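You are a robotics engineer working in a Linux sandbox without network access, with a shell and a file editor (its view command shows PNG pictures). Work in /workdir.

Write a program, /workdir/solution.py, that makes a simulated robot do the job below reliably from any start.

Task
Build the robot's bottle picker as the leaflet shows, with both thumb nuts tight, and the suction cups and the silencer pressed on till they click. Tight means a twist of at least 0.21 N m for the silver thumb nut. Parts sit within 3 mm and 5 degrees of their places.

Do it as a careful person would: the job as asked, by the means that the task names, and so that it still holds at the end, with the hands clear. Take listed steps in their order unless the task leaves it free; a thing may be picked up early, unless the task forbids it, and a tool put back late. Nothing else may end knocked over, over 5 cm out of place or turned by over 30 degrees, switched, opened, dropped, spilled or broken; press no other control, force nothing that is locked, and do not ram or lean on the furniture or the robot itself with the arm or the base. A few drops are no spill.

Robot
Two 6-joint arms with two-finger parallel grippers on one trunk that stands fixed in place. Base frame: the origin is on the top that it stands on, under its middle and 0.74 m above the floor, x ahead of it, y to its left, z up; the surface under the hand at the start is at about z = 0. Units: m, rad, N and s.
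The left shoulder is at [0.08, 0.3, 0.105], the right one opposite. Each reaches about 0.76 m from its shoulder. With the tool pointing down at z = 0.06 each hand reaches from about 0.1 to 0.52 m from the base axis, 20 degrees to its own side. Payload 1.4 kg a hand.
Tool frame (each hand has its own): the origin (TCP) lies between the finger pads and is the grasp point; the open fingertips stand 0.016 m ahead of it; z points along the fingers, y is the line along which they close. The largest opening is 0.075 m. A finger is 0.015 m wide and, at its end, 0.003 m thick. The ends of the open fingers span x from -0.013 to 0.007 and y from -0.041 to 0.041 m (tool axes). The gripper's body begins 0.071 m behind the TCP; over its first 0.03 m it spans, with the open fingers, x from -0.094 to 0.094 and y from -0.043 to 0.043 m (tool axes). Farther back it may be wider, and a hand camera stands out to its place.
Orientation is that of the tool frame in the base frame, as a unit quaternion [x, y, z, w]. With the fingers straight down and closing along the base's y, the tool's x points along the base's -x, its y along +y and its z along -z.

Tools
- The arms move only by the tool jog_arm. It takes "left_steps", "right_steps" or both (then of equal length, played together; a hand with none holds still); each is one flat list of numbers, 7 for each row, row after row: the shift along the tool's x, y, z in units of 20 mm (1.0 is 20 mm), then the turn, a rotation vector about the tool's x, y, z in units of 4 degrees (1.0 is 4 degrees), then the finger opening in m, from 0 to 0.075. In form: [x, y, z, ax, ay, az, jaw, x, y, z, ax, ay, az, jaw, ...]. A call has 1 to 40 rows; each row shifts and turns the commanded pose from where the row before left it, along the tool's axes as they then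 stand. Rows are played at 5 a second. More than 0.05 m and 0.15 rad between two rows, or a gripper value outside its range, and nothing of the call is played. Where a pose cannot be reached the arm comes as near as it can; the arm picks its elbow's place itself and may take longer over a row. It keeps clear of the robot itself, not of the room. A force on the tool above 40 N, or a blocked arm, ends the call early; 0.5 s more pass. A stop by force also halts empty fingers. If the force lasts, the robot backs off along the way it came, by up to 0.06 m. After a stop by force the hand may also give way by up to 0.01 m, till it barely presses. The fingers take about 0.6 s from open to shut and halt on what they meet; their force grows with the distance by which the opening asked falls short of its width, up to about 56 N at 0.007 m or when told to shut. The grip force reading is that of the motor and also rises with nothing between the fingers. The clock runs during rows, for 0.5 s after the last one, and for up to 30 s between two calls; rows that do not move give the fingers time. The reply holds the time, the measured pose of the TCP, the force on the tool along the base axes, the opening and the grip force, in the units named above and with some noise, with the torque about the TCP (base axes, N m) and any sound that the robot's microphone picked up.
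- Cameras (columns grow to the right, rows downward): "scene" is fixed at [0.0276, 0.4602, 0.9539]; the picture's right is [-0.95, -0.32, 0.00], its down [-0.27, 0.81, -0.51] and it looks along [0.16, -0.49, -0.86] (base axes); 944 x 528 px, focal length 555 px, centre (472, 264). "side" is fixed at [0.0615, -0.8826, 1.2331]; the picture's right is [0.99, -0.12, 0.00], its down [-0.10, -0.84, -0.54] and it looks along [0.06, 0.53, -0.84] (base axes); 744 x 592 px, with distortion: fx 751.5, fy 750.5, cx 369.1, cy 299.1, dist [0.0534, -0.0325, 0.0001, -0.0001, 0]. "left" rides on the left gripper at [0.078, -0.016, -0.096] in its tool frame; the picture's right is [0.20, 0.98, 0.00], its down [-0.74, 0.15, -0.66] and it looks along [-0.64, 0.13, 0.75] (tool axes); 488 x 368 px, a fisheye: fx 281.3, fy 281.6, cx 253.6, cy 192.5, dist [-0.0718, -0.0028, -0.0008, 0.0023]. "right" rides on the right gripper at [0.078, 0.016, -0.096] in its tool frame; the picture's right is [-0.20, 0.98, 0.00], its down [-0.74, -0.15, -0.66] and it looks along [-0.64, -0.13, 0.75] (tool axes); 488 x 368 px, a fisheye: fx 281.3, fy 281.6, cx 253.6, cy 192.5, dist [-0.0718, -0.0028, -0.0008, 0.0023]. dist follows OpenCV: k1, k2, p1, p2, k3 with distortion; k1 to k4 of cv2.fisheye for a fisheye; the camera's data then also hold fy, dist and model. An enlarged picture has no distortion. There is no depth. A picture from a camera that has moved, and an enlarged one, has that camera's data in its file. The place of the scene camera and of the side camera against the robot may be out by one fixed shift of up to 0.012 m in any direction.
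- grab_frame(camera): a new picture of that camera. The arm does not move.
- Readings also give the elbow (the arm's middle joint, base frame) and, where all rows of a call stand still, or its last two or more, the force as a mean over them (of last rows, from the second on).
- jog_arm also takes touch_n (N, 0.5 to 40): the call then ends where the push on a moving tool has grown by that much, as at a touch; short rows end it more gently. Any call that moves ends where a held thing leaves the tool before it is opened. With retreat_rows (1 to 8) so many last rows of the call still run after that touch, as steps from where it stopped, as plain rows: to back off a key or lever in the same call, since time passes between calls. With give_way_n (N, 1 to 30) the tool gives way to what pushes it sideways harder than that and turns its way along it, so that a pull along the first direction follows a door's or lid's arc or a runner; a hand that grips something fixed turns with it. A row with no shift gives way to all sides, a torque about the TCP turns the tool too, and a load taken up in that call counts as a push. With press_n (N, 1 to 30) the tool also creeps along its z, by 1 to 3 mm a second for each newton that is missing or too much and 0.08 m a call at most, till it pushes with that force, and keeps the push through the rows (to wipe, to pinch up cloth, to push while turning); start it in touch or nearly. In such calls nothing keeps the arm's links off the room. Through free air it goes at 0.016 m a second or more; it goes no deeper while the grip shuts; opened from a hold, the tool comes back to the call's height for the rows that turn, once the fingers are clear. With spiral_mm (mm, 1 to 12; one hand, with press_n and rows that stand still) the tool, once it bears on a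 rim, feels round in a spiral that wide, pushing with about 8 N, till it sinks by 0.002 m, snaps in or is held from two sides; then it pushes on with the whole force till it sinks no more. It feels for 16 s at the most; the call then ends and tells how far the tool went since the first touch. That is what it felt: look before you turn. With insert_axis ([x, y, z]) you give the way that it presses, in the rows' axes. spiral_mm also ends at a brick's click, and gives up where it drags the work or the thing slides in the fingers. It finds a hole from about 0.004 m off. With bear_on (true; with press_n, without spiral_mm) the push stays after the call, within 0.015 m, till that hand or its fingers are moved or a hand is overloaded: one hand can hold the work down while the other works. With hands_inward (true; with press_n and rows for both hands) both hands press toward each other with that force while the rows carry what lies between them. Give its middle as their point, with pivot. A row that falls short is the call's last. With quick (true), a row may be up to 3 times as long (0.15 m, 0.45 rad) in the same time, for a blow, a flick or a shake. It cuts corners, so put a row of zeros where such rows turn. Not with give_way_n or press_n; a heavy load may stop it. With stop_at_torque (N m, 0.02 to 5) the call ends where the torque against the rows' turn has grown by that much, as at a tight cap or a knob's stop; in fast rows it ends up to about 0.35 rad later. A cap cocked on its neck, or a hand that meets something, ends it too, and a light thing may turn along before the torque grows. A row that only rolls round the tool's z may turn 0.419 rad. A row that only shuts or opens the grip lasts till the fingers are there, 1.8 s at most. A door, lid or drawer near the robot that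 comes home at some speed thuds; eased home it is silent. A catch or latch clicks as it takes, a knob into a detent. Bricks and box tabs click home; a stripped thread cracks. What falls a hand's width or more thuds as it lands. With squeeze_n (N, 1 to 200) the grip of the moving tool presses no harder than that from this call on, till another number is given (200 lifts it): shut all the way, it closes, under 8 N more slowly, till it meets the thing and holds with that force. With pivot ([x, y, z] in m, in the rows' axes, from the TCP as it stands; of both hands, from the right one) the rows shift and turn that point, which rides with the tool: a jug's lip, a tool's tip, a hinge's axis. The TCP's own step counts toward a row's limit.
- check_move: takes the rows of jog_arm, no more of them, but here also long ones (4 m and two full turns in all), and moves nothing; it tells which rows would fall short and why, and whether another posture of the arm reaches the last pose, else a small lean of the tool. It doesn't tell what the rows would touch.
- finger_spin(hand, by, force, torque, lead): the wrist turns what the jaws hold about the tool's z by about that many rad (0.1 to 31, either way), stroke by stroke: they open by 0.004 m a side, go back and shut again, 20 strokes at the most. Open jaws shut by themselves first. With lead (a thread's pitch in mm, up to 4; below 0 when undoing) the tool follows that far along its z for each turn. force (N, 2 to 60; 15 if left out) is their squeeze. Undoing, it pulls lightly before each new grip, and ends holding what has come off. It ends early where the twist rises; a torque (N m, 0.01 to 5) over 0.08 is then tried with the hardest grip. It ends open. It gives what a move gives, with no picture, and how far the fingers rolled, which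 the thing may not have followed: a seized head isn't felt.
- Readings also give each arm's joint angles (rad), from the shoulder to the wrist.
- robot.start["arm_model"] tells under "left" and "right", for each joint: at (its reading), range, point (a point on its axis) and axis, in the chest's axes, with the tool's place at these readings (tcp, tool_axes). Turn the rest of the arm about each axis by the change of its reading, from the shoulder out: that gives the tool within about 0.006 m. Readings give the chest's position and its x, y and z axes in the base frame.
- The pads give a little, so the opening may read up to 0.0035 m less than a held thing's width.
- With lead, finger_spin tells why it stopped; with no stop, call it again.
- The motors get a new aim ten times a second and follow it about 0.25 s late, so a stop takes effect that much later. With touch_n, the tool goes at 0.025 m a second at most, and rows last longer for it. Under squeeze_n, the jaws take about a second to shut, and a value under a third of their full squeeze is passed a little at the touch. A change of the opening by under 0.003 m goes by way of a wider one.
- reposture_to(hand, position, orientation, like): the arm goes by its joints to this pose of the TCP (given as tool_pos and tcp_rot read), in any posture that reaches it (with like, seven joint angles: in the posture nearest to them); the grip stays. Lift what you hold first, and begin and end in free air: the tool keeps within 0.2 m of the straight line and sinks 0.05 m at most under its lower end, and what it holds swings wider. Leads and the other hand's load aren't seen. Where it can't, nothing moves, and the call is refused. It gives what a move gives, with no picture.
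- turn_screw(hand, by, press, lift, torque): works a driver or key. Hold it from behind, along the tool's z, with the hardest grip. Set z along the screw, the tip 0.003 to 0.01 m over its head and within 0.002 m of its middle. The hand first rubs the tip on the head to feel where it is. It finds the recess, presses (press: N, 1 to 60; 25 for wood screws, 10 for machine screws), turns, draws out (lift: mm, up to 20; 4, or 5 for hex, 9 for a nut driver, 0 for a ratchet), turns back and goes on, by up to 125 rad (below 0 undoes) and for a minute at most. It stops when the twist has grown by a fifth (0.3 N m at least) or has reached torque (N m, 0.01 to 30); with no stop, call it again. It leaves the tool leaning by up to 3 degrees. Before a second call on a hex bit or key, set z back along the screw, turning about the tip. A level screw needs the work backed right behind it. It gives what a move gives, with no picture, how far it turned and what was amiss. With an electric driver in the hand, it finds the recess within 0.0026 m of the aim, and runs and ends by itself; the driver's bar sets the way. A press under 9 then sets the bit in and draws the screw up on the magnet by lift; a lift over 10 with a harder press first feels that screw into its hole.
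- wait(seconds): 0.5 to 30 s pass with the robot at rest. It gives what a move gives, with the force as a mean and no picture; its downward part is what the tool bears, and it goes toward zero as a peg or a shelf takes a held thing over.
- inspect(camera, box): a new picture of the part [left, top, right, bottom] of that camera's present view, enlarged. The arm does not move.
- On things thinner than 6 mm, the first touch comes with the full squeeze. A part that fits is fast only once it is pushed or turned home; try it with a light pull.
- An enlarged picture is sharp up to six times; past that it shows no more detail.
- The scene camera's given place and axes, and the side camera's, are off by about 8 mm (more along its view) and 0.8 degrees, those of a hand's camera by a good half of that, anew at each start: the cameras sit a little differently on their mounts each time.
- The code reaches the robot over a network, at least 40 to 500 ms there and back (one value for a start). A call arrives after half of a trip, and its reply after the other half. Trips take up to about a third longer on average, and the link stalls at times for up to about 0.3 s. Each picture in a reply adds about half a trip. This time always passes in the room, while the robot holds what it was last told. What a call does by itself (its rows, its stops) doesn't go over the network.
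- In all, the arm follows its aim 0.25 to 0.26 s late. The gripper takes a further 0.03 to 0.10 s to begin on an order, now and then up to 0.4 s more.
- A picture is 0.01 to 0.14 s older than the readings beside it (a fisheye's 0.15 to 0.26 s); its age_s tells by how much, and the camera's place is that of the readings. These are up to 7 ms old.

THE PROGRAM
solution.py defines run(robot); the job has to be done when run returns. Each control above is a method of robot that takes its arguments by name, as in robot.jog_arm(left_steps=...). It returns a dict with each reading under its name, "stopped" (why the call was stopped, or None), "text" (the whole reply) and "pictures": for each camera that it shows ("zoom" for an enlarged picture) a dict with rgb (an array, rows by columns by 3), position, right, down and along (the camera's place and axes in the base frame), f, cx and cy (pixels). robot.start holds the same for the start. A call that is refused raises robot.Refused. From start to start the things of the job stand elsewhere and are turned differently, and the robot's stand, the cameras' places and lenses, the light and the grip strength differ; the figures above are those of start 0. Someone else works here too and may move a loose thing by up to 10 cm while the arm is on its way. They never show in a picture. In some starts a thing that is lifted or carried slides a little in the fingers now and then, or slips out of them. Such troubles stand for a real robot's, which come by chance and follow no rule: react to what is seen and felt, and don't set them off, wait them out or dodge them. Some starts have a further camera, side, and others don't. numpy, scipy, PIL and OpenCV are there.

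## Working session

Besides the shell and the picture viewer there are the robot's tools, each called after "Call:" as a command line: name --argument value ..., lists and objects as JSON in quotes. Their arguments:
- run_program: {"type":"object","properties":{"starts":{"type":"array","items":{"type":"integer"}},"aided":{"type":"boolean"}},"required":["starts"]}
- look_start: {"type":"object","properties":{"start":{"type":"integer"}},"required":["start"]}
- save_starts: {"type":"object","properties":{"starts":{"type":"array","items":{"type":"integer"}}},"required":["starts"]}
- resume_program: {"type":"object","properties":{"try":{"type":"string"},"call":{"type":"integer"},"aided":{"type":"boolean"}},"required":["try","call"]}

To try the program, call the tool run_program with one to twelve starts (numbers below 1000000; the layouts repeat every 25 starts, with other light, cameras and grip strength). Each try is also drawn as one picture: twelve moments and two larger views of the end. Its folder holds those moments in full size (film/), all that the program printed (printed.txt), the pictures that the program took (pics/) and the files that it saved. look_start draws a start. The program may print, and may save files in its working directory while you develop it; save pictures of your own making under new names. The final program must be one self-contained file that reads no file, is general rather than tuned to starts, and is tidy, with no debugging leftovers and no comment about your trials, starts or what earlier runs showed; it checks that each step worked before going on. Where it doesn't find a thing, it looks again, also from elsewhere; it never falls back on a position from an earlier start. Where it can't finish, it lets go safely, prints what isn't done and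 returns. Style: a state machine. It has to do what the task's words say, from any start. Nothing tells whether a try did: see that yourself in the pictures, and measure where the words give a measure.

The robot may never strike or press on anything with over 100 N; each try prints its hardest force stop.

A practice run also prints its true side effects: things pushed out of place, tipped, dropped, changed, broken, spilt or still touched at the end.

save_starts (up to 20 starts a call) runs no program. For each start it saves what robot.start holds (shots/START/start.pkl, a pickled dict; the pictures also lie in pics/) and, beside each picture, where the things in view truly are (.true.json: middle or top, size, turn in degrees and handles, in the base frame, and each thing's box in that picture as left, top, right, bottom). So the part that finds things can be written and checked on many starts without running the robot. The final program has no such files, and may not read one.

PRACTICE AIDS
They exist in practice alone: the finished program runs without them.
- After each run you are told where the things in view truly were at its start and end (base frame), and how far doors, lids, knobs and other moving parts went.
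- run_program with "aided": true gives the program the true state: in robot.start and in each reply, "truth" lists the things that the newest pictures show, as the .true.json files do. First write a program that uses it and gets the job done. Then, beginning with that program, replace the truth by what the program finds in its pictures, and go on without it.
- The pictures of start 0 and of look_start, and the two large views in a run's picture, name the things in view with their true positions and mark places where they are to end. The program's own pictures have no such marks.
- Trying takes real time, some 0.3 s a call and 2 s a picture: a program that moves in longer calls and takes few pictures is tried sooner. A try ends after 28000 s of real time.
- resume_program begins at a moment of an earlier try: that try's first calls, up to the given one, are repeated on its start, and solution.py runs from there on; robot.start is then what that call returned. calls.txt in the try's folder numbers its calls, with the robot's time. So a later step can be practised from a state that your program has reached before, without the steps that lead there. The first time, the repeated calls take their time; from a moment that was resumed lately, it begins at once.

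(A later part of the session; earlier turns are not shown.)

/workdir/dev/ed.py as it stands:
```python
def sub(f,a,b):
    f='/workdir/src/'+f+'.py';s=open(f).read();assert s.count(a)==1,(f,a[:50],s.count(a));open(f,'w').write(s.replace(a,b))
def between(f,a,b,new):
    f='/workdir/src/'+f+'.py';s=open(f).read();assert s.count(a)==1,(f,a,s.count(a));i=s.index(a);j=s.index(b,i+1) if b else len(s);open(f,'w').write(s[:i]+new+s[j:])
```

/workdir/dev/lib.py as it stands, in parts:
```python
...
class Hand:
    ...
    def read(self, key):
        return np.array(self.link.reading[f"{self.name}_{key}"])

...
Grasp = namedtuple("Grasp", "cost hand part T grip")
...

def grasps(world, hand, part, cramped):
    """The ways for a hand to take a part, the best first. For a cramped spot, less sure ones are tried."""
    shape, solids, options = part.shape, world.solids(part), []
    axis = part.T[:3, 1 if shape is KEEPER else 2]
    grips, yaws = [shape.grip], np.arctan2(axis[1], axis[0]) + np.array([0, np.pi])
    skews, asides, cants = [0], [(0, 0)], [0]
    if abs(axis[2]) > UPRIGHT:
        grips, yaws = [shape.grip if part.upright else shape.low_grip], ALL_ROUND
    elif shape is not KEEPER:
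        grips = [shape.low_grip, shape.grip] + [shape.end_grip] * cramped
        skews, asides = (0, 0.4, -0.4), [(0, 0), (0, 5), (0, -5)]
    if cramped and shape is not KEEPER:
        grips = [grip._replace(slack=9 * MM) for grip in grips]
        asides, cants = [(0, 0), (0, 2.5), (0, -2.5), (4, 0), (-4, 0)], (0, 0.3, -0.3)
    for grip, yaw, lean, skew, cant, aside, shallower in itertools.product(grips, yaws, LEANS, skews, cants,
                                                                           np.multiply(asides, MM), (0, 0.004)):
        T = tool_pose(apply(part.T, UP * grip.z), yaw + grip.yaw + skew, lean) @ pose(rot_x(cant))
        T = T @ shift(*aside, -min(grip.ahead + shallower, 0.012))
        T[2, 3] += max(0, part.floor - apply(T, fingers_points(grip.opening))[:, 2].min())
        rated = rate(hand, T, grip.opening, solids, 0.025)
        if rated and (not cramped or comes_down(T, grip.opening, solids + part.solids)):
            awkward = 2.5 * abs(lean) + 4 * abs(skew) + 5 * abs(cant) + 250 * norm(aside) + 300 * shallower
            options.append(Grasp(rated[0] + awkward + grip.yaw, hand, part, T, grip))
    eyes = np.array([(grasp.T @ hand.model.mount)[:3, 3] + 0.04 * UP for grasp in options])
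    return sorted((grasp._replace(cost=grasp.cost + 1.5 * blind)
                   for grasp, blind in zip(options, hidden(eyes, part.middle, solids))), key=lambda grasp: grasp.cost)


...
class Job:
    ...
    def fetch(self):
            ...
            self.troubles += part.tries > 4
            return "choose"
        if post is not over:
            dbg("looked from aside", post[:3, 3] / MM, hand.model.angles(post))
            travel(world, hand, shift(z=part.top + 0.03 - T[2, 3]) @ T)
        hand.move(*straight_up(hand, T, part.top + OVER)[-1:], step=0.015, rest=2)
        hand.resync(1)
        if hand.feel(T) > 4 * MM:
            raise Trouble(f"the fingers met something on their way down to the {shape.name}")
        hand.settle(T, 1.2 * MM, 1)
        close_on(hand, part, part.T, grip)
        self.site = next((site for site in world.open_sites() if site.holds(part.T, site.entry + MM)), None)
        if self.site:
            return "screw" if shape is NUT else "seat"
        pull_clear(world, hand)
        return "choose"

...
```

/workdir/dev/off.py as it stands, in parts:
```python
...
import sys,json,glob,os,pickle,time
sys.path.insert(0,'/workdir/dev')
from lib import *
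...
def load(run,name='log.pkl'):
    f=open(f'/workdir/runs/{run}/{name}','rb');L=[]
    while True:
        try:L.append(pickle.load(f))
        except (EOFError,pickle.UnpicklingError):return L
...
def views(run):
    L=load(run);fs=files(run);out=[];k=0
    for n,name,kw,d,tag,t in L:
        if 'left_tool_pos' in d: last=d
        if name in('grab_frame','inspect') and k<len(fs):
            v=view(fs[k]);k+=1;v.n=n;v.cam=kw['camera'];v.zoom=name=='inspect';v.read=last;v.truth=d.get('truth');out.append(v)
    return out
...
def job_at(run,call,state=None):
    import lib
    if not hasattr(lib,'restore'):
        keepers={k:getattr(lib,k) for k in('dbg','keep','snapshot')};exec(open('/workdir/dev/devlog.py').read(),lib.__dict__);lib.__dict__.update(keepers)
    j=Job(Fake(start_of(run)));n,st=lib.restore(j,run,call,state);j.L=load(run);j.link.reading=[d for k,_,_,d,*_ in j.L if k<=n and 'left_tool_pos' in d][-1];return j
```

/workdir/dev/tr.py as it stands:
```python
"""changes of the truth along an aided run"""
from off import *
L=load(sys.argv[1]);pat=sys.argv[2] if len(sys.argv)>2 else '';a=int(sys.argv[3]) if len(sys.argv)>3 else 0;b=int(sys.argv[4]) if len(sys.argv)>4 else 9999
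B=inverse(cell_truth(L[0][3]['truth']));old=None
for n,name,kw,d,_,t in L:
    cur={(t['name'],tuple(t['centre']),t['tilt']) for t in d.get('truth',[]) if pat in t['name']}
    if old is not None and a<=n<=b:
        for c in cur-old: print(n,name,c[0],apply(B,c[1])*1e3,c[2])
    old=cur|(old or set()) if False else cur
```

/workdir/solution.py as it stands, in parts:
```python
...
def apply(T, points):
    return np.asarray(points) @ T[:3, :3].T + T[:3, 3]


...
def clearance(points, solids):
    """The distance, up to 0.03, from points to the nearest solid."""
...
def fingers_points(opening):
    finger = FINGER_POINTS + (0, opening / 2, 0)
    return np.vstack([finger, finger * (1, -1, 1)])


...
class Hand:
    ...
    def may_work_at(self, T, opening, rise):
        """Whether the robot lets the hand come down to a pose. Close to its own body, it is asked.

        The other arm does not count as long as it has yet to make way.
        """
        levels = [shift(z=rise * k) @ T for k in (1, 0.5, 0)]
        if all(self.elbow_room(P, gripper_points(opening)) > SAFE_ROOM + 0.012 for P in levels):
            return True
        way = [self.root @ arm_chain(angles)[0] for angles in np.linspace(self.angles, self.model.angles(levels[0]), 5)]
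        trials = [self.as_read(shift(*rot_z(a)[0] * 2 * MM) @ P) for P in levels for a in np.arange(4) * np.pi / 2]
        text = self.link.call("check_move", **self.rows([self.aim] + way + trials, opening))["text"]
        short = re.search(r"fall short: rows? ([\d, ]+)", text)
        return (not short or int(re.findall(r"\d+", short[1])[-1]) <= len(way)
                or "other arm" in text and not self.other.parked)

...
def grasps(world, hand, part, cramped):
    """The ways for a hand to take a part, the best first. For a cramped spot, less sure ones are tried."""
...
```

```bash
cd /workdir; cp /tmp/final_034.py solution.py; ls runs/035_start19364; cat dev/devlog.py | head -60; cd dev; cat > /tmp/q1.py <<'E'
import sys; sys.path.insert(0,'/workdir/dev')
from off import *
run,a,b,h=sys.argv[1],int(sys.argv[2]),int(sys.argv[3]),sys.argv[4]
L=load(run)
for n,name,kw,d,tag,t in L:
    if a<=n<=b:
        k=[k for k in kw if k.endswith('steps')]
        print(n,name,tag,k and (k[0][:1],len(kw[k[0]])//7),{x:kw[x] for x in kw if not x.endswith('steps') and x in('touch_n','camera')},d.get('t'),d.get(h+'_tool_pos'),d.get(h+'_force'),d.get(h+'_width'),(d.get('stopped') or '')[:110], d['text'][:150].replace('\n',' ') if name=='check_move' else '')
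E
python3 /tmp/q1.py 035_start19364 64 86 left; sed -n 64,84p ../runs/034_start19364/calls.txt | tr '\n' ';'
```

```text
calls.txt
dbg.txt
film
film.png
keep.pkl
log.pkl
pics
printed.txt
snap.pkl
solution.py

# ---- development harness
import pickle as _pk, time as _tm
np.set_printoptions(precision=2, suppress=True, linewidth=200)
cv2.setNumThreads(1)
_LOG = {}
def dbg(*a):
    if 'f' not in _LOG: _LOG['f'] = open('dbg.txt', 'w')
    print('[%d]' % _LOG.get('n', 0), *[round(float(x), 2) if isinstance(x, (float, np.floating)) else x for x in a], file=_LOG['f'], flush=True)
def keep(tag, **kw):
    if 'k' not in _LOG: _LOG['k'] = open('keep.pkl', 'wb')
    _pk.dump((_LOG.get('n', 0), tag, kw), _LOG['k']); _LOG['k'].flush()
def _named():
    return {k: v for k, v in globals().items() if k in ('STEM', 'NUT', 'CUP', 'SILENCER', 'KEEPER', 'LEAFLET', 'KEEPER_REST') or (isinstance(v, type) and k[0] != '_' and k not in ('Rotation', 'ConvexHull'))}
def snapshot(job, state):
    """the job's state at the start of each state, for resuming and offline study"""
    import io, zlib
    names = {id(v): k for k, v in _named().items()}; names[id(job.link)] = 'LINK'
    class P(_pk.Pickler):
        def persistent_id(s, o):
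            return 'NONE' if isinstance(o, np.ndarray) and o.ndim == 3 and o.size > 1e5 else names.get(id(o))
    b = io.BytesIO(); P(b).dump(job.__dict__)
    if 's' not in _LOG: _LOG['s'] = open('snap.pkl', 'wb')
    _pk.dump((_LOG.get('n', 0), state, zlib.compress(b.getvalue())), _LOG['s']); _LOG['s'].flush()
def restore(job, folder, call, state=None):
    import io, zlib
    f = open('/workdir/runs/%s/snap.pkl' % folder, 'rb'); names = dict(_named(), LINK=job.link, NONE=None)
    class U(_pk.Unpickler):
        def persistent_load(s, k): return names[k]
    while True:
        n, st, data = _pk.load(f)
        if n >= call and state in (None, st):
            job.__dict__.update(U(io.BytesIO(zlib.decompress(data))).load()); return n, st
_STD = ('t:', 'left_', 'right_', 'chest', 'left joints', 'right joints', 'taken')
class Logged:
    def __init__(s, robot):
        s.r = robot; s.start = robot.start; s.Refused = robot.Refused; s.f = open('log.pkl', 'wb'); _LOG['n'] = 0; s.put('start', {}, robot.start)
    def put(s, name, kw, r):
        d = {k: v for k, v in r.items() if k != 'pictures'}
        d['pictures'] = {c: {k: v for k, v in p.items() if k != 'rgb'} for c, p in r.get('pictures', {}).items()}
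        if 'truth' in r: _LOG['truth'] = r['truth']
        _pk.dump((_LOG['n'], name, kw, d, None, _tm.time()), s.f); s.f.flush()
        odd = [l for l in r['text'].split('\n') if not l.startswith(_STD) and 'times; it has' not in l]
        if odd or r.get('stopped'): dbg('   >>', name, {k: v for k, v in kw.items() if 'steps' not in k}, odd)
    def __getattr__(s, name):
        def f(**kw):
            _LOG['n'] += 1; r = getattr(s.r, name)(**kw); s.put(name, kw, r); return r
        return f
64 inspect None [] {'camera': 'right'} None None None None  
65 inspect None [] {'camera': 'right'} None None None None  
66 inspect None [] {'camera': 'right'} None None None None  
67 check_move None ('l', 17) {} None None None None  every row is in reach
68 check_move None ('r', 17) {} None None None None  every row is in reach
69 check_move None ('l', 17) {} None None None None  every row is in reach
70 jog_arm None ('r', 22) {} 131.7 [0.078, 0.5759, 0.1547] [0.8, -0.1, 0.4] 0.0123  
71 jog_arm None ('l', 19) {} 136.2 [0.2979, 0.3452, 0.0842] [-0.5, 0.8, -0.2] 0.03  
72 inspect None [] {'camera': 'left'} None None None None  
73 jog_arm None ('l', 3) {} 137.9 [0.2985, 0.344, 0.0793] [-0.8, -0.4, -0.6] 0.03  
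74 jog_arm None ('l', 12) {'touch_n': 6} 141.1 [0.2976, 0.3446, 0.0408] [-0.3, 1.3, 0.5] 0.03 stopped in row 12 (left hand): the force on the tool changed by as much as was asked; the commanded pose now l 
75 jog_arm None ('l', 3) {} 142.3 [0.2975, 0.3439, 0.0402] [0.3, 1.3, 3.0] 0.03  
76 jog_arm None ('l', 3) {} 143.7 [0.295, 0.3499, 0.0424] [-0.5, 3.1, 5.1] 0.0129  
77 jog_arm None ('l', 12) {} 146.8 [0.3306, 0.2732, 0.1006] [0.4, 0.5, 0.4] 0.0129  
78 inspect None [] {'camera': 'left'} None None None None  
79 jog_arm None ('l', 6) {} 149.6 [0.3305, 0.2719, 0.1043] [1.1, 0.3, 0.7] 0.0129  
80 inspect None [] {'camera': 'left'} None None None None  
81 jog_arm None ('l', 4) {} 151.2 [0.3295, 0.2727, 0.0964] [0.8, -0.5, -0.7] 0.0129  
82 jog_arm None ('l', 3) {} 152.4 [0.3301, 0.2737, 0.0956] [0.3, 0.1, 0.6] 0.0129  
83 jog_arm None ('l', 7) {'touch_n': 6} 154.5 [0.3298, 0.2745, 0.0782] [-0.3, 0.0, 0.2] 0.0129 stopped in row 7 (left hand): the force on the tool changed by as much as was asked; the commanded pose now li 
84 jog_arm None ('l', 3) {} 155.9 [0.3298, 0.2745, 0.0783] [1.1, -0.8, 0.9] 0.0248  
85 jog_arm None ('l', 6) {} 157.7 [0.3308, 0.2737, 0.1166] [0.7, -0.1, -0.1] 0.0248  
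86 inspect None [] {'camera': 'left'} None None None None  
64 123.1 s inspect;65 123.6 s inspect;66 124.1 s inspect;67 124.9 s check_move;68 125.1 s check_move;69 125.6 s check_move;70 131.8 s jog_arm;71 136.2 s jog_arm;72 136.3 s inspect;73 138.0 s jog_arm;74 141.2 s jog_arm;75 142.6 s jog_arm;76 143.8 s jog_arm;77 144.6 s reposture_to;78 145.4 s reposture_to;79 146.6 s jog_arm;80 149.7 s jog_arm;81 149.8 s inspect;82 152.6 s jog_arm;83 152.6 s inspect;84 154.1 s jog_arm;
```

```bash
cd /workdir; sed -n 318,400p solution.py; cd dev; grep -n "^\[7[0-9]\]\|^\[8[0-3]\]" ../runs/035_start19364/dbg.txt | cut -c1-220; python3 tr.py 035_start19364 stem 70 84
```

```text
class Plate:
    """The keeper plate. Its frame has the origin in the middle of its underside and y along it."""
    name, grip, height, least_match = "keeper plate", Grip(40 * MM, 4 * MM, 9.5 * MM), 8 * MM, 0.5
    solids = [box((-19.7, 19.7), (-192.7, 192.7), (0, 7.7))]
    points = lattice((-20, 20), (-193, 193), (0, 8), 14)
    holes = np.vstack([ring_edge((0, y, 8), 7.7, 20, DARK) for y in HOLES]
                      + [ring_edge((0, y, 8), 4.6, 12, DARK) for y in STUDS])
    border = border_edge((-20, 20), (-193, 193), 8, LIGHT)

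    def edges(self, eye):
        return np.vstack([self.holes, far_side(self.border, eye)])


class Card:
    """The leaflet on its stand. Its frame has the origin in the middle of its lower edge and y along it."""
    name, height = "leaflet", 0.0
    corners = np.array([(0, -210, 3), (149, -210, 265), (149, 210, 265), (0, 210, 3)])
    solids = [Solid(np.array([(x, y, z) for x, z in ((-3, 0), (149, 268), (192, 0)) for y in (-212, 212)]) * MM)]
    border = np.vstack([line_edge(a, b, 40, LIGHT) for a, b in zip(corners, np.roll(corners, -1, 0))])

    def edges(self, eye):
        return self.border


KEEPER, LEAFLET = Plate(), Card()
KEEPER_REST = shift(-105 * MM, 0, 12 * MM)
LEAFLET_REST = shift(165 * MM, 0, 0)

FIXTURE_RINGS = np.vstack(
    [ring_edge((0, y, BAR_TOP), 6.05, 20, DARK) for y in HOLES]
    + [ring_edge((0, y, 49), 9, 20, LIGHT) for y in STUDS]
    + [ring_edge((PORT, 0, BAR_TOP), 12, 24, YELLOW), ring_edge((PORT, 0, BAR_TOP), 6.1, 12, -YELLOW)]
    + [ring_edge((x, y, 18), 6.3, 12, DARK) for x in (-35, 15) for y in (270, 320, 370)])
FIXTURE_BORDERS = np.vstack([
    border_edge((-26, 26), (-194.7, 194.7), BAR_TOP, DARK), border_edge((26, 81.8), (-29.8, 29.8), BAR_TOP, DARK),
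    border_edge((-54.8, 54.8), (-74.7, 74.7), 7.5, YELLOW), border_edge((-55, 35), (250, 390), 18, LIGHT),
    border_edge((-133, -97), (312, 348), 15, LIGHT)])
FIXTURE_BORDERS = FIXTURE_BORDERS[box((24, 28), (-32, 32), (40, 50)).distance(FIXTURE_BORDERS[:, :3]) > 0]
FIXTURE_DECKS = [box((-25.7, 25.7), (-194.4, 194.4), (18, 44.7)), box((0, 81.5), (-29.5, 29.5), (18, 44.7)),
                 box((-54.5, 54.5), (-74.4, 74.4), (0, 7.2)), box((-54.7, 34.7), (250.3, 389.7), (0, 17.7)),
                 box((-132.7, -97.3), (312.3, 347.7), (0, 14.7))]
FIXTURE_SOLIDS = (
    FIXTURE_DECKS
    + [rod(UP * 7 * MM, UP * 18 * MM, 41 * MM)]
    + [box((x - 5, x + 5), (y - 5, y + 5), (7, 10)) for x in (-42, 42) for y in (-62, 62)]
    + [box((-22, 2), (230, 410), (0, 4)), box((-127, -103), (292, 368), (0, 4))]
    + [box((-135, -75), (y - 6, y + 6), (0, 11.7)) for y in (-149, 149)] + [box((-112, -98), (-149, 149), (0, 2))]
    + [rod((0, y * MM, 45 * MM), (0, y * MM, top * MM), r * MM) for y in STUDS for r, top in ((9.5, 48.7), (4, 66))])
TABLE = box((-400, 395), (-700, 700), (-20, 0))


def fixture_edges(eye):
    return np.vstack([FIXTURE_RINGS, far_side(FIXTURE_BORDERS, eye)])


# The gripper, in the tool frame. A finger's y counts from its pad; rows are (z, back x, front x, thickness).
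FINGER = [(14, -5.5, 5.44, 2.82), (-13.5, -26, 5.69, 7.62), (-51, -62, 6.03, 23.17), (-71, -92, 6, 25)]
FINGER_SOLIDS = {side: [Solid(np.array([(x, side * y, z + 1) for z, back, front, thick in pair
                                        for x in (back - 1, front + 1) for y in (0.3, thick + 1)]) * MM)
                        for pair in zip(FINGER, FINGER[1:])] for side in (-1, 1)}
PALM = box((-92, 8), (-50, 50), (-95, -62))
BODY = [((-97, 10), (-48, 48), (-104, -69)), ((20, 100), (-36, 36), (-125, -76)), ((-85, 0), (-40, 40), (-200, -104))]
BODY_SOLIDS = [box(*spans) for spans in BODY]
BODY_POINTS = np.vstack([lattice(*spans, 20) for spans in BODY])


def gripper_solids(opening):
    return [PALM] + [s.at(shift(y=side * opening / 2)) for side in (-1, 1) for s in FINGER_SOLIDS[side]]


FIST = Solid(np.vstack([solid.corners for solid in gripper_solids(0.03)]) + 0.006 * UP)


def finger_points():
    z, back, _, thick = np.transpose(FINGER[::-1])
    return np.array([(x, y, level) for level in (16, 11, 6, 0, -7, -14, -22, -31, -41, -51, -61, -71)
                     for x in np.linspace(np.interp(level, z, back), 6, 3 + (16 - level) // 11)
                     for y in (0, np.interp(level, z, thick))]) * MM


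FINGER_POINTS = finger_points()
53:[72] track cup stem 0.93 [-1.05 -0.49 -0.02] [ 0.82 -1.28  1.76]
54:[72] identify [-38.29 194.01  25.73] ('cup stem', 0.93, array([-37.47, 192.73,  27.48]), 0)
55:[74]    >> jog_arm {'touch_n': 6} ["stopped in row 12 (left hand): the force on the tool changed by as much as was asked; the commanded pose now lies on the row's line, as far along as the tool got"]
56:[74] feel [-0.51  1.05  1.93] [-0.3  1.3  0.5]
57:[75] settle [-0.59  0.45  1.35] 1.0
58:[76] shut 12.9 [-0.5  3.1  5.1]
59:[76] STATE choose left 143.7
60:[76] STATE align left 143.7
61:[78] sight left 56 0.76 [ 3.83  0.87 -0.74 -0.13  1.06  0.72]
62:[78] hold cup stem [0.43 0.4 ] 0.7 [  4.86 207.56  -0.39  -0.92   0.17   2.55]
63:[78] STATE choose left 146.8
64:[78] STATE align left 146.8
65:[80] sight left 61 0.85 [ 1.88  1.77 -1.76 -0.36  0.33 -0.2 ]
66:[80] hold cup stem [0.66 0.63] 0.66 [-0.61  1.07  2.75 -0.64  0.    0.09]
67:[81] settle [-0.5  -0.52  0.53] 0.78
68:[82] settle [ 0.1   0.42 -0.33] 0.53
69:[82] STATE seat left 152.4
70:[83]    >> jog_arm {'touch_n': 6} ["stopped in row 7 (left hand): the force on the tool changed by as much as was asked; the commanded pose now lies on the row's line, as far along as the tool got"]
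71:[83] feel [ 0.28  1.21 -0.78] [-0.3  0.   0.2]
76 jog_arm cup stem [-36. 201.  28.] 2
77 jog_arm cup stem [ -1. 128.  83.] 12
79 jog_arm cup stem [  1. 127.  85.] 1
81 jog_arm cup stem [  0. 127.  77.] 0
82 jog_arm cup stem [  1. 127.  76.] 0
83 jog_arm cup stem [  1. 128.  59.] 1
84 jog_arm cup stem [  1. 128.  59.] 0
```

```bash
cd /workdir/dev; grep -n -i "trouble\|met some\|not where" ../runs/035_start15156/dbg.txt | cut -c1-220; tail -150 ../runs/035_start15156/dbg.txt | cut -c1-200 | grep -v "sight\|solve" | head -130
```

```text
318:[360] TROUBLE the suction cup is not where it was 
381:[409] TROUBLE the fingers met something on their way down to the suction cup 
479:[489] TROUBLE the fingers met something on their way down to the suction cup 
[399]    >> check_move {} ['left hand would fall short: row 4, 5, 6, 7, 8, 9, 10, 11, 12, 13, 14, 15, 16, 17 (row 4: the arm would meet the other arm; short by 0.113 m and 0.087 rad; no clear posture 
[400]    >> check_move {} ['every row is in reach']
[400] grasp left 0.59 [-230.89 -190.89   11.94] [-1.47  0.61 -0.2  -0.57  0.02  1.96]
[400] STATE fetch right 820.3
[403] track suction cup 0.92 [ 0.17 -0.06  0.  ] [0.14 0.86 1.97]
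[403] identify [-230.89 -190.89   11.94] ('suction cup', 0.92, array([-230.75, -190.03,   13.91]), 0)
[404]    >> jog_arm {} ["left hand out of reach, approached as far as the arm can: row 1 (row 1: the arm would meet the robot's body; short by 0.003 m and 0.0 rad)"]
[406]    >> jog_arm {'touch_n': 6} ["left hand out of reach, approached as far as the arm can: row 2 (row 2: the arm would meet the robot's body; short by 0.004 m and 0.0 rad)"]
[407] feel [-1.79  0.31 28.7 ] [ 0.3 -1.3  0.3]
[408]    >> jog_arm {'touch_n': 6} ["left hand out of reach, approached as far as the arm can: row 2 (row 2: the arm would meet the robot's body; short by 0.004 m and 0.0 rad)"]
[409] feel [-1.8   0.72 27.65] [ 0.2 -0.2  0.6]
[409] TROUBLE the fingers met something on their way down to the suction cup 
[409] STATE recover left 842.5
[411] STATE choose left 843.4
[412]    >> check_move {} ["left hand would fall short: row 3, 4, 5, 10, 14 (row 3: the arm would meet the robot's body; short by 0.001 m and 0.07 rad; no clear posture reaches the last pose from here
[413]    >> check_move {} ["left hand would fall short: row 2, 3, 4, 5, 6, 7, 8, 9, 10, 11, 12, 13, 14, 15, 16, 17 (row 2: the arm would meet the robot's body; short by 0.013 m and 0.436 rad; no clear
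[414]    >> check_move {} ["left hand would fall short: row 2, 3, 4, 5, 6, 7, 8, 9, 10, 11, 12, 13, 14, 15, 16, 17 (row 2: the arm would meet the robot's body; short by 0.037 m and 0.873 rad; no clear
[415]    >> check_move {} ["left hand would fall short: row 2, 3, 4, 5, 10, 14 (row 2: the arm would meet the robot's body; short by 0.001 m and 0.105 rad; no clear posture reaches the last pose from 
[416]    >> check_move {} ["left hand would fall short: row 2, 3, 4, 5, 6, 7, 8, 9, 10, 11, 12, 13, 14, 15, 16, 17 (row 2: the arm would meet the robot's body; short by 0.04 m and 0.925 rad; no clear 
[417]    >> check_move {} ["left hand would fall short: row 15, 16, 17 (row 15: the arm would meet the robot's body; short by 0.004 m and 0.0 rad; no clear posture reaches the last pose from here; it 
[418]    >> check_move {} ["left hand would fall short: row 2, 3, 4, 5, 6, 7, 8, 9, 10, 11, 12, 13, 14, 15, 16, 17 (row 2: the arm would meet the robot's body; short by 0.002 m and 0.14 rad; no clear 
[419]    >> check_move {} ["left hand would fall short: row 10, 11, 12, 14, 15, 16, 17 (row 10: the arm would meet the robot's body; short by 0.005 m and 0.0 rad; no clear posture reaches the last pos
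[420]    >> check_move {} ["left hand would fall short: row 2, 3, 4, 10, 14 (row 2: the arm would meet the robot's body; short by 0.002 m and 0.087 rad; no clear posture reaches the last pose from her
[421]    >> check_move {} ["left hand would fall short: row 10, 11, 12, 13, 14, 15, 16, 17 (row 10: the arm would meet the robot's body; short by 0.012 m and 0.0 rad; no clear posture reaches the last
[422]    >> check_move {} ["left hand would fall short: row 2, 3, 10, 14 (row 2: the arm would meet the robot's body; short by 0.001 m and 0.052 rad; no clear posture reaches the last pose from here)"
[423]    >> check_move {} ["left hand would fall short: row 5, 6, 7, 8, 9, 10, 11, 12, 13, 14, 15, 16, 17 (row 5: the arm would meet the robot's body; short by 0.009 m and 0.244 rad; no clear posture 
[424]    >> check_move {} ["left hand would fall short: row 2, 3, 4, 5, 6, 7, 8, 9, 10, 11, 12, 13, 14, 15, 16, 17 (row 2: the arm would meet the robot's body; short by 0.003 m and 0.175 rad; no clear
[425]    >> check_move {} ["left hand would fall short: row 2, 3, 4, 5, 10, 12, 14 (row 2: the arm would meet the robot's body; short by 0.003 m and 0.14 rad; no clear posture reaches the last pose fr
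[426]    >> check_move {} ['every row is in reach']
[427]    >> check_move {} ['right hand would fall short: row 5, 6, 7, 8, 9, 10, 11, 12, 13, 14, 15, 16, 17 (row 5: the arm would meet the other arm; short by 0.092 m and 0.663 rad; no clear posture re
[427] grasp right 1.55 [ -85.09 -351.13   12.47] [ 0.18 -0.12  0.78 -0.65 -0.    0.91]
[427] STATE fetch left 843.4
[430] track suction cup 0.91 [ 0.05 -0.14  0.  ] [-0.19  3.01  0.83]
[430] identify [ -85.09 -351.13   12.47] ('suction cup', 0.91, array([ -85.28, -348.11,   13.3 ]), 0)
[432] feel [-0.79  0.8   0.15] [-0.4  0.4  0.2]
[433] shut 39.8 [ 1.  -0.2 -0.6]
[433] STATE choose right 865.3
[433] STATE align right 865.3
[435] hold suction cup [0.88 0.85] 0.88 [-4.89  0.68 -0.07 -0.23 -0.09 -1.22]
[436] settle [ 0.11 -0.68 -0.86] 0.94
[437] settle [0.58 0.32 0.25] 0.8
[438] settle [0.38 0.43 0.25] 0.62
[439] settle [-0.29 -0.47 -1.57] 1.03
[439] STATE seat right 876.5
[440]    >> jog_arm {'touch_n': 6} ['heard: snap', "stopped in row 5 (right hand): the force on the tool changed by as much as was asked; the commanded pose now lies on the row's line, as far along as
[440] feel [-0.1  -0.31 -0.85] [-0.9 -0.6 -0.3]
[442] STATE check right 881.3
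[443] check suction cup at y = -25 mm 0.91 [-0.41 -6.47  0.    0.28 -0.67 -1.49]
[443] STATE choose right 881.3
[444]    >> check_move {} ['left hand would fall short: row 4, 5, 6, 7, 8, 9, 10, 11, 12, 13, 14, 15, 16, 17 (row 4: the arm would meet the other arm; short by 0.086 m and 0.105 rad; no clear posture 
[445]    >> check_move {} ['every row is in reach']
[445] grasp right 1.05 [ -41.16 -282.1    12.5 ] [ 0.29 -0.09  0.74 -0.9  -0.01  0.02]
[445] STATE fetch right 881.3
[447] track suction cup 0.93 [-0.2   0.05 -0.  ] [-0.03  1.56  0.34]
[447] identify [ -41.16 -282.1    12.5 ] ('suction cup', 0.93, array([ -41.19, -280.54,   12.84]), 0)
[449] feel [ 0.34 -0.07  0.6 ] [ 0.3 -0.5  0.1]
[450] shut 39.6 [0.8 0.1 1.7]
[450] STATE choose right 892.6
[450] STATE align right 892.6
[452] hold suction cup [0.83 0.81] 0.83 [  4.28  -0.44 -27.95  -0.61  -0.1   -0.56]
[453] settle [-0.44 -0.77 -2.87] 1.89
[454] settle [-0.38  0.51 -1.06] 0.89
[455] settle [0.5  0.03 0.77] 0.67
[456] settle [-0.12  0.63  1.46] 1.08
[456] STATE seat right 902.4
[457]    >> jog_arm {'touch_n': 6} ['heard: snap', "stopped in row 5 (right hand): the force on the tool changed by as much as was asked; the commanded pose now lies on the row's line, as far along as
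[457] feel [-0.42  0.58  0.33] [-0.6 -2.4 -2.6]
[459] STATE check right 907.2
[460] check suction cup at y = 25 mm 0.85 [ 3.8  -5.7   0.    0.41  0.61 -0.45]
[460] STATE choose right 907.2
[461]    >> check_move {} ['left hand would fall short: row 4, 5, 6, 7, 8, 9, 10, 11, 12, 13, 14, 15, 16, 17 (row 4: the arm would meet the other arm; short by 0.182 m and 0.175 rad; no clear posture 
[462]    >> check_move {} ['every row is in reach']
[462] grasp right 1.54 [  85.8  -263.12   11.95] [ 0.21  0.24  0.42 -1.06  0.12  0.33]
[462] STATE fetch right 907.2
[464] track suction cup 0.89 [-0.    0.18 -0.  ] [0.39 0.26 0.54]
[464] identify [  85.8  -263.12   11.95] ('suction cup', 0.89, array([  86.19, -262.86,   12.49]), 0)
[466] feel [-0.93  0.9   0.67] [ 0.4 -0.4  1.3]
[467] settle [ 0.7  -0.21 -0.71] 0.81
[468] shut 39.6 [-0.5 -0.5  0.2]
[468] STATE choose right 919.1
[468] STATE align right 919.1
[470] hold suction cup [0.83 0.79] 0.83 [ 0.19  0.66 -2.23 -0.28 -0.01 -0.95]
[471] settle [ 0.13 -0.54 -2.3 ] 1.35
[472] settle [ 0.   -0.04 -0.5 ] 0.3
[472] STATE seat right 927.0
[473]    >> jog_arm {'touch_n': 6} ['heard: snap', "stopped in row 5 (right hand): the force on the tool changed by as much as was asked; the commanded pose now lies on the row's line, as far along as
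[473] feel [0.56 0.   0.17] [0.2 1.1 0.7]
[475] STATE check right 932.0
[476] check suction cup at y = 75 mm 0.84 [ 5.83 -2.62  0.    0.26  0.85 -0.18]
[476] STATE choose right 932.0
[477]    >> check_move {} ['left hand would fall short: row 4, 5, 6, 7, 8, 9, 10, 11, 12, 13, 14, 15, 16, 17 (row 4: the arm would meet the other arm; short by 0.193 m and 0.192 rad; no clear posture 
[478]    >> check_move {} ['every row is in reach']
[478] grasp left 1.22 [-230.75 -190.03   13.91] [-1.46  0.66 -0.27 -0.54  0.02  1.69]
[478] STATE fetch right 932.0
[481] track suction cup 0.92 [-0.11  0.06 -0.  ] [ 1.36 -0.13  0.07]
[481] identify [-230.75 -190.03   13.91] ('suction cup', 0.92, array([-229.39, -190.16,   13.98]), 0)
[482]    >> jog_arm {} ["left hand out of reach, approached as far as the arm can: row 1 (row 1: the arm would meet the robot's body; short by 0.004 m and 0.0 rad)"]
[484]    >> jog_arm {'touch_n': 6} ["left hand out of reach, approached as far as the arm can: row 2 (row 2: the arm would meet the robot's body; short by 0.004 m and 0.0 rad)"]
[485] feel [-1.48  2.59 30.33] [-0.2 -0.9  0.4]
[486]    >> jog_arm {'touch_n': 6} ["left hand out of reach, approached as far as the arm can: row 2 (row 2: the arm would meet the robot's body; short by 0.004 m and 0.0 rad)"]
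[487] feel [-2.14  3.82 28.27] [ 0.5 -1.2 -0.3]
[488]    >> jog_arm {'touch_n': 6} ["left hand out of reach, approached as far as the arm can: row 1 (row 1: the arm would meet the robot's body; short by 0.004 m and 0.0 rad)"]
[489] feel [-2.15  3.92 28.27] [ 0.3 -2.  -0.8]
[489] TROUBLE the fingers met something on their way down to the suction cup 
[489] STATE recover left 955.7
[491] STATE choose left 956.7
[492]    >> check_move {} ["left hand would fall short: row 2, 3, 4, 5, 6, 7, 8, 9, 10, 11, 12, 13, 14, 15, 16, 17 (row 2: the arm would meet the robot's body; short by 0.013 m and 0.506 rad; no clear
[493]    >> check_move {} ["left hand would fall short: row 2, 3, 4, 5, 10, 14 (row 2: the arm would meet the robot's body; short by 0.001 m and 0.07 rad; no clear posture reaches the last pose from h
[494]    >> check_move {} ["left hand would fall short: row 2, 3, 4, 5, 6, 7, 8, 9, 10, 11, 12, 13, 14, 15, 16, 17 (row 2: the arm would meet the robot's body; short by 0.034 m and 0.855 rad; no clear
[495]    >> check_move {} ["left hand would fall short: row 2, 3, 4, 5, 6, 7, 8, 9, 10, 11, 12, 13, 14, 15, 16, 17 (row 2: the arm would meet the robot's body; short by 0.038 m and 0.908 rad; no clear
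[496]    >> check_move {} ["left hand would fall short: row 16 (row 16: the arm would meet the robot's body; short by 0.004 m and 0.0 rad; another posture of the arm reaches the last pose)"]
[497]    >> check_move {} ["left hand would fall short: row 2, 3, 4, 5, 10, 14 (row 2: the arm would meet the robot's body; short by 0.002 m and 0.122 rad; no clear posture reaches the last pose from 
[498]    >> check_move {} ["left hand would fall short: row 3, 4, 5, 6, 7, 8, 9, 10, 11, 12, 13, 14, 15, 16, 17 (row 3: the arm would meet the robot's body; short by 0.003 m and 0.314 rad; no clear po
[499]    >> check_move {} ["left hand would fall short: row 2, 3, 4, 10, 14 (row 2: the arm would meet the robot's body; short by 0.002 m and 0.052 rad; no clear posture reaches the last pose from her
[500]    >> check_move {} ["left hand would fall short: row 10, 11, 12, 13, 14, 15, 16, 17 (row 10: the arm would meet the robot's body; short by 0.01 m and 0.0 rad; no clear posture reaches the last 
[501]    >> check_move {} ["left hand would fall short: row 2, 3, 10, 14 (row 2: the arm would meet the robot's body; short by 0.002 m and 0.087 rad; no clear posture reaches the last pose from here)"
[502]    >> check_move {} ["left hand would fall short: row 2, 3, 4, 5, 6, 7, 8, 9, 10, 11, 12, 13, 14, 15, 16, 17 (row 2: the arm would meet the robot's body; short by 0.016 m and 0.576 rad; no clear
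[503]    >> check_move {} ["left hand would fall short: row 10, 11, 12, 13, 14, 15, 16, 17 (row 10: the arm would meet the robot's body; short by 0.012 m and 0.0 rad; no clear posture reaches the last
[504]    >> check_move {} ["left hand would fall short: row 2, 3, 4, 5, 6, 7, 8, 9, 10, 11, 12, 13, 14, 15, 16, 17 (row 2: the arm would meet the robot's body; short by 0.003 m and 0.192 rad; no clear
[505]    >> check_move {} ["left hand would fall short: row 2, 3, 4, 5, 10, 14 (row 2: the arm would meet the robot's body; short by 0.003 m and 0.087 rad; no clear posture reaches the last pose from 
[506]    >> check_move {} ['every row is in reach']
[507]    >> check_move {} ['right hand would fall short: row 5, 6, 7, 8, 9, 10, 11, 12, 13, 14, 15, 16, 17 (row 5: the arm would meet the other arm; short by 0.104 m and 0.471 rad; no clear posture re
[507] grasp left 2.47 [-229.39 -190.16   13.98] [-1.53  0.45  0.06 -1.09 -0.11 -0.3 ]
[507] STATE fetch left 956.7
[510] track suction cup 0.86 [-0.1  0.4 -0. ] [-3.15 -1.02  0.18]
[510] identify [-229.39 -190.16   13.98] ('suction cup', 0.86, array([-232.54, -191.19,   14.16]), 0)
[512]    >> jog_arm {'touch_n': 6} ["left hand out of reach, approached as far as the arm can: row 5 (row 5: the arm would meet the robot's body; short by 0.003 m and 0.0 rad)"]
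[513] feel [ 1.18 -0.09 12.21] [-0.3 -0.2 -0.1]
[514] feel [0.44 1.17 0.47] [-0.6  1.3  1.1]
[515] settle [0.35 1.27 0.47] 1.33
```

```bash
cd /workdir/dev; sed -n 50,70p off.py; cat > /tmp/q2.py <<'E'
import sys; sys.path.insert(0,'/workdir/dev')
from off import *
r=job_at('035_start19364',69,'fetch'); job=r if not isinstance(r,tuple) else r[0]
_,hand,part,T,grip=job.plan
solids=job.world.solids(part)
print(T[:3,3]*1e3, T[:3,:3])
for o in np.linspace(grip.opening,grip.width,6): print(round(o*1e3,1), round(clearance(apply(T,fingers_points(o)),solids)*1e3,1))
t=time.time()
for g in grasps(job.world,hand,part,False)[:8]:
    print(round(g.cost,2),g.T[:3,0],g.T[:3,2],[round(clearance(apply(g.T,fingers_points(o)),solids)*1e3,1) for o in np.linspace(grip.opening,grip.width,3)])
print(time.time()-t)
E
python3 /tmp/q2.py; sed -n 400,425p ../solution.py; grep -n "def clearance" -A14 ../solution.py; grep -n "class Grip" -A14 ../solution.py;  grep -n "Grip(" ../solution.py
```

```text
        keepers={k:getattr(lib,k) for k in('dbg','keep','snapshot')};exec(open('/workdir/dev/devlog.py').read(),lib.__dict__);lib.__dict__.update(keepers)
    j=Job(Fake(start_of(run)));n,st=lib.restore(j,run,call,state);j.L=load(run);j.link.reading=[d for k,_,_,d,*_ in j.L if k<=n and 'left_tool_pos' in d][-1];return j
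[-38.31 193.94  35.58] [[-0.87  0.5   0.  ]
 [ 0.5   0.87  0.  ]
 [ 0.    0.   -1.  ]]
30.0 1.8
26.8 0.6
23.6 -0.8
20.4 -2.1
17.2 -2.1
14.0 -2.4
1.6 [-0.87  0.5   0.  ] [ 0.  0. -1.] [np.float64(1.8), np.float64(-1.5), np.float64(-2.4)]
1.68 [ 0.5  -0.87  0.  ] [ 0.  0. -1.] [np.float64(1.8), np.float64(0.1), np.float64(-0.0)]
1.83 [-0.84  0.48 -0.26] [ 0.22 -0.13 -0.97] [np.float64(4.0), np.float64(2.1), np.float64(-1.3)]
1.94 [ 0.68 -0.68  0.26] [ 0.18 -0.18 -0.97] [np.float64(4.2), np.float64(1.4), np.float64(0.6)]
2.0 [-0.93  0.25 -0.26] [ 0.25 -0.07 -0.97] [np.float64(2.9), np.float64(2.1), np.float64(1.1)]
2.03 [-0.78  0.45 -0.42] [ 0.37 -0.21 -0.91] [np.float64(5.7), np.float64(3.1), np.float64(-0.3)]
2.11 [-0.88  0.23 -0.42] [ 0.41 -0.11 -0.91] [np.float64(5.0), np.float64(4.0), np.float64(2.9)]
2.35 [-0.79  0.21 -0.57] [ 0.55 -0.15 -0.82] [np.float64(6.6), np.float64(5.6), np.float64(3.7)]
0.21234917640686035
FINGER_POINTS = finger_points()


def fingers_points(opening):
    finger = FINGER_POINTS + (0, opening / 2, 0)
    return np.vstack([finger, finger * (1, -1, 1)])


def gripper_points(opening):
    return np.vstack([fingers_points(opening), BODY_POINTS])


def finger_edges(opening):
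    """The outline of both fingers as the hand's own camera sees it."""
    tip, knee, root = (np.array([front, thick + opening / 2 / MM, z]) for z, _, front, thick in FINGER[:3])
    mirror = np.array([1, -1, 1])
    spans = [(tip - (0, 1.7, 0), tip, 3), (tip, knee, 14), (knee, (knee + root) / 2, 12)]
    return np.vstack([line_edge(b, a, n, DARK) for a, b, n in spans]
                     + [line_edge(a * mirror, b * mirror, n, DARK) for a, b, n in spans])


# -------------------------------------------------------------------------------------------- vision

Fit = namedtuple("Fit", "x information count support")
Find = namedtuple("Find", "evidence match shape T")
SIGHT_RANGE = 0.42
181:def clearance(points, solids):
182-    """The distance, up to 0.03, from points to the nearest solid."""
183-    gap, bounds = 0.03, np.maximum([solid.low for solid in solids] - points.max(0),
184-                                   points.min(0) - [solid.high for solid in solids]).max(1)
185-    for k in np.argsort(bounds):
186-        if bounds[k] < max(gap, 0):
187-            gap = min(gap, solids[k].distance(points).min())
188-    return gap
189-
190-
191-# ------------------------------------------------------------------------- shapes of parts and fixture
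192-# An edge table has one row per sample: point (3), tangent (3), colour (3). The colour weights give a
193-# channel that is higher to the left of the tangent; zeros mean that any change of colour counts.
194-
195-ANY = np.zeros(3)
228:class Grip(namedtuple("Grip", "width z ahead slack yaw", defaults=(16 * MM, 0.0))):
229-    """Where the pads meet a part: its width and height there, and how far that lies ahead of the TCP.
230-
231-    The fingers come down wider by `slack`, and turned by `yaw` from closing across the part's axis.
232-    """
233-
234-    @property
235-    def opening(self):
236-        return self.width + self.slack
237-
238-
239-class Lathe:
240-    """A turned part. Its frame has the origin in its foot and z along its axis; tables are (r, z) in mm.
241-
242-    It is taken by `grip` when it stands and by `low_grip` when it lies at one of its `tilts`.
228:class Grip(namedtuple("Grip", "width z ahead slack yaw", defaults=(16 * MM, 0.0))):
250:        self.grip, self.low_grip = Grip(*np.array(grip) * MM), Grip(*np.array(low_grip) * MM)
251:        self.end_grip = Grip(self.height, self.height / 2, 8 * MM, yaw=np.pi / 2)
322:    name, grip, height, least_match = "keeper plate", Grip(40 * MM, 4 * MM, 9.5 * MM), 8 * MM, 0.5
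```

```bash
cd /workdir; cat > /tmp/e1.py <<'E'
exec(open('/workdir/dev/ed.py').read())
sub('f_plan','''def grasps(world, hand, part, cramped):''','''def pinch_risk(T, grip, solids):
    """A cost for fingers that come closer to other things as they shut."""
    gaps = [clearance(apply(T, fingers_points(opening)), solids) for opening in np.linspace(grip.opening, grip.width, 3)]
    return 2 * (np.exp(-min(gaps) / 0.002) - np.exp(-gaps[0] / 0.002))


def grasps(world, hand, part, cramped):''')
sub('f_plan','''            options.append(Grasp(rated[0] + awkward + grip.yaw, hand, part, T, grip))''','''            options.append(Grasp(rated[0] + pinch_risk(T, grip, solids) + awkward + grip.yaw, hand, part, T, grip))''')
sub('f_plan','''gaps = [clearance(apply(T, fingers_points(opening)), solids) for opening in np.linspace(grip.opening, grip.width, 3)]''','''gaps = [clearance(apply(T, fingers_points(jaw)), solids) for jaw in np.linspace(grip.opening, grip.width, 3)]''')
sub('g_job','''the fingers met something on their way down to the {shape.name}''','''the fingers did not get down to the {shape.name}''')
E
python3 /tmp/e1.py; python3 dev/build.py lib; cd dev; python3 /tmp/q2.py | tail -9; cat mock2.sh; awk 'length>120' ../src/*.py | grep -v "dbg\|keep("
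```

```text
2.41 [-0.88  0.23 -0.42] [ 0.41 -0.11 -0.91] [np.float64(5.0), np.float64(4.0), np.float64(2.9)]
2.6 [-0.79  0.21 -0.57] [ 0.55 -0.15 -0.82] [np.float64(6.6), np.float64(5.6), np.float64(3.7)]
2.72 [-0.93  0.25 -0.26] [ 0.25 -0.07 -0.97] [np.float64(2.9), np.float64(2.1), np.float64(1.1)]
2.92 [-0.91  0.   -0.42] [ 0.42  0.   -0.91] [np.float64(0.7), np.float64(0.7), np.float64(0.7)]
2.93 [ 0.5  -0.87  0.  ] [ 0.  0. -1.] [np.float64(1.8), np.float64(0.1), np.float64(-0.0)]
2.98 [-0.82  0.   -0.57] [ 0.57  0.   -0.82] [np.float64(2.4), np.float64(2.4), np.float64(2.4)]
3.21 [ 0.68 -0.68  0.26] [ 0.18 -0.18 -0.97] [np.float64(4.2), np.float64(1.4), np.float64(0.6)]
3.35 [-0.88  0.23 -0.42] [ 0.41 -0.11 -0.91] [np.float64(6.6), np.float64(5.6), np.float64(3.7)]
0.23758816719055176
#!/bin/bash
cd /workdir/dev; printf '%s\n' "$@" | OMP_NUM_THREADS=1 xargs -P2 -I{} sh -c 'python3 mock.py {} 2>&1 | uniq -c | tail -8 | cut -c5-230'
```

```bash
cd /workdir; python3 dev/build.py dev
```

```text
(no output)
```

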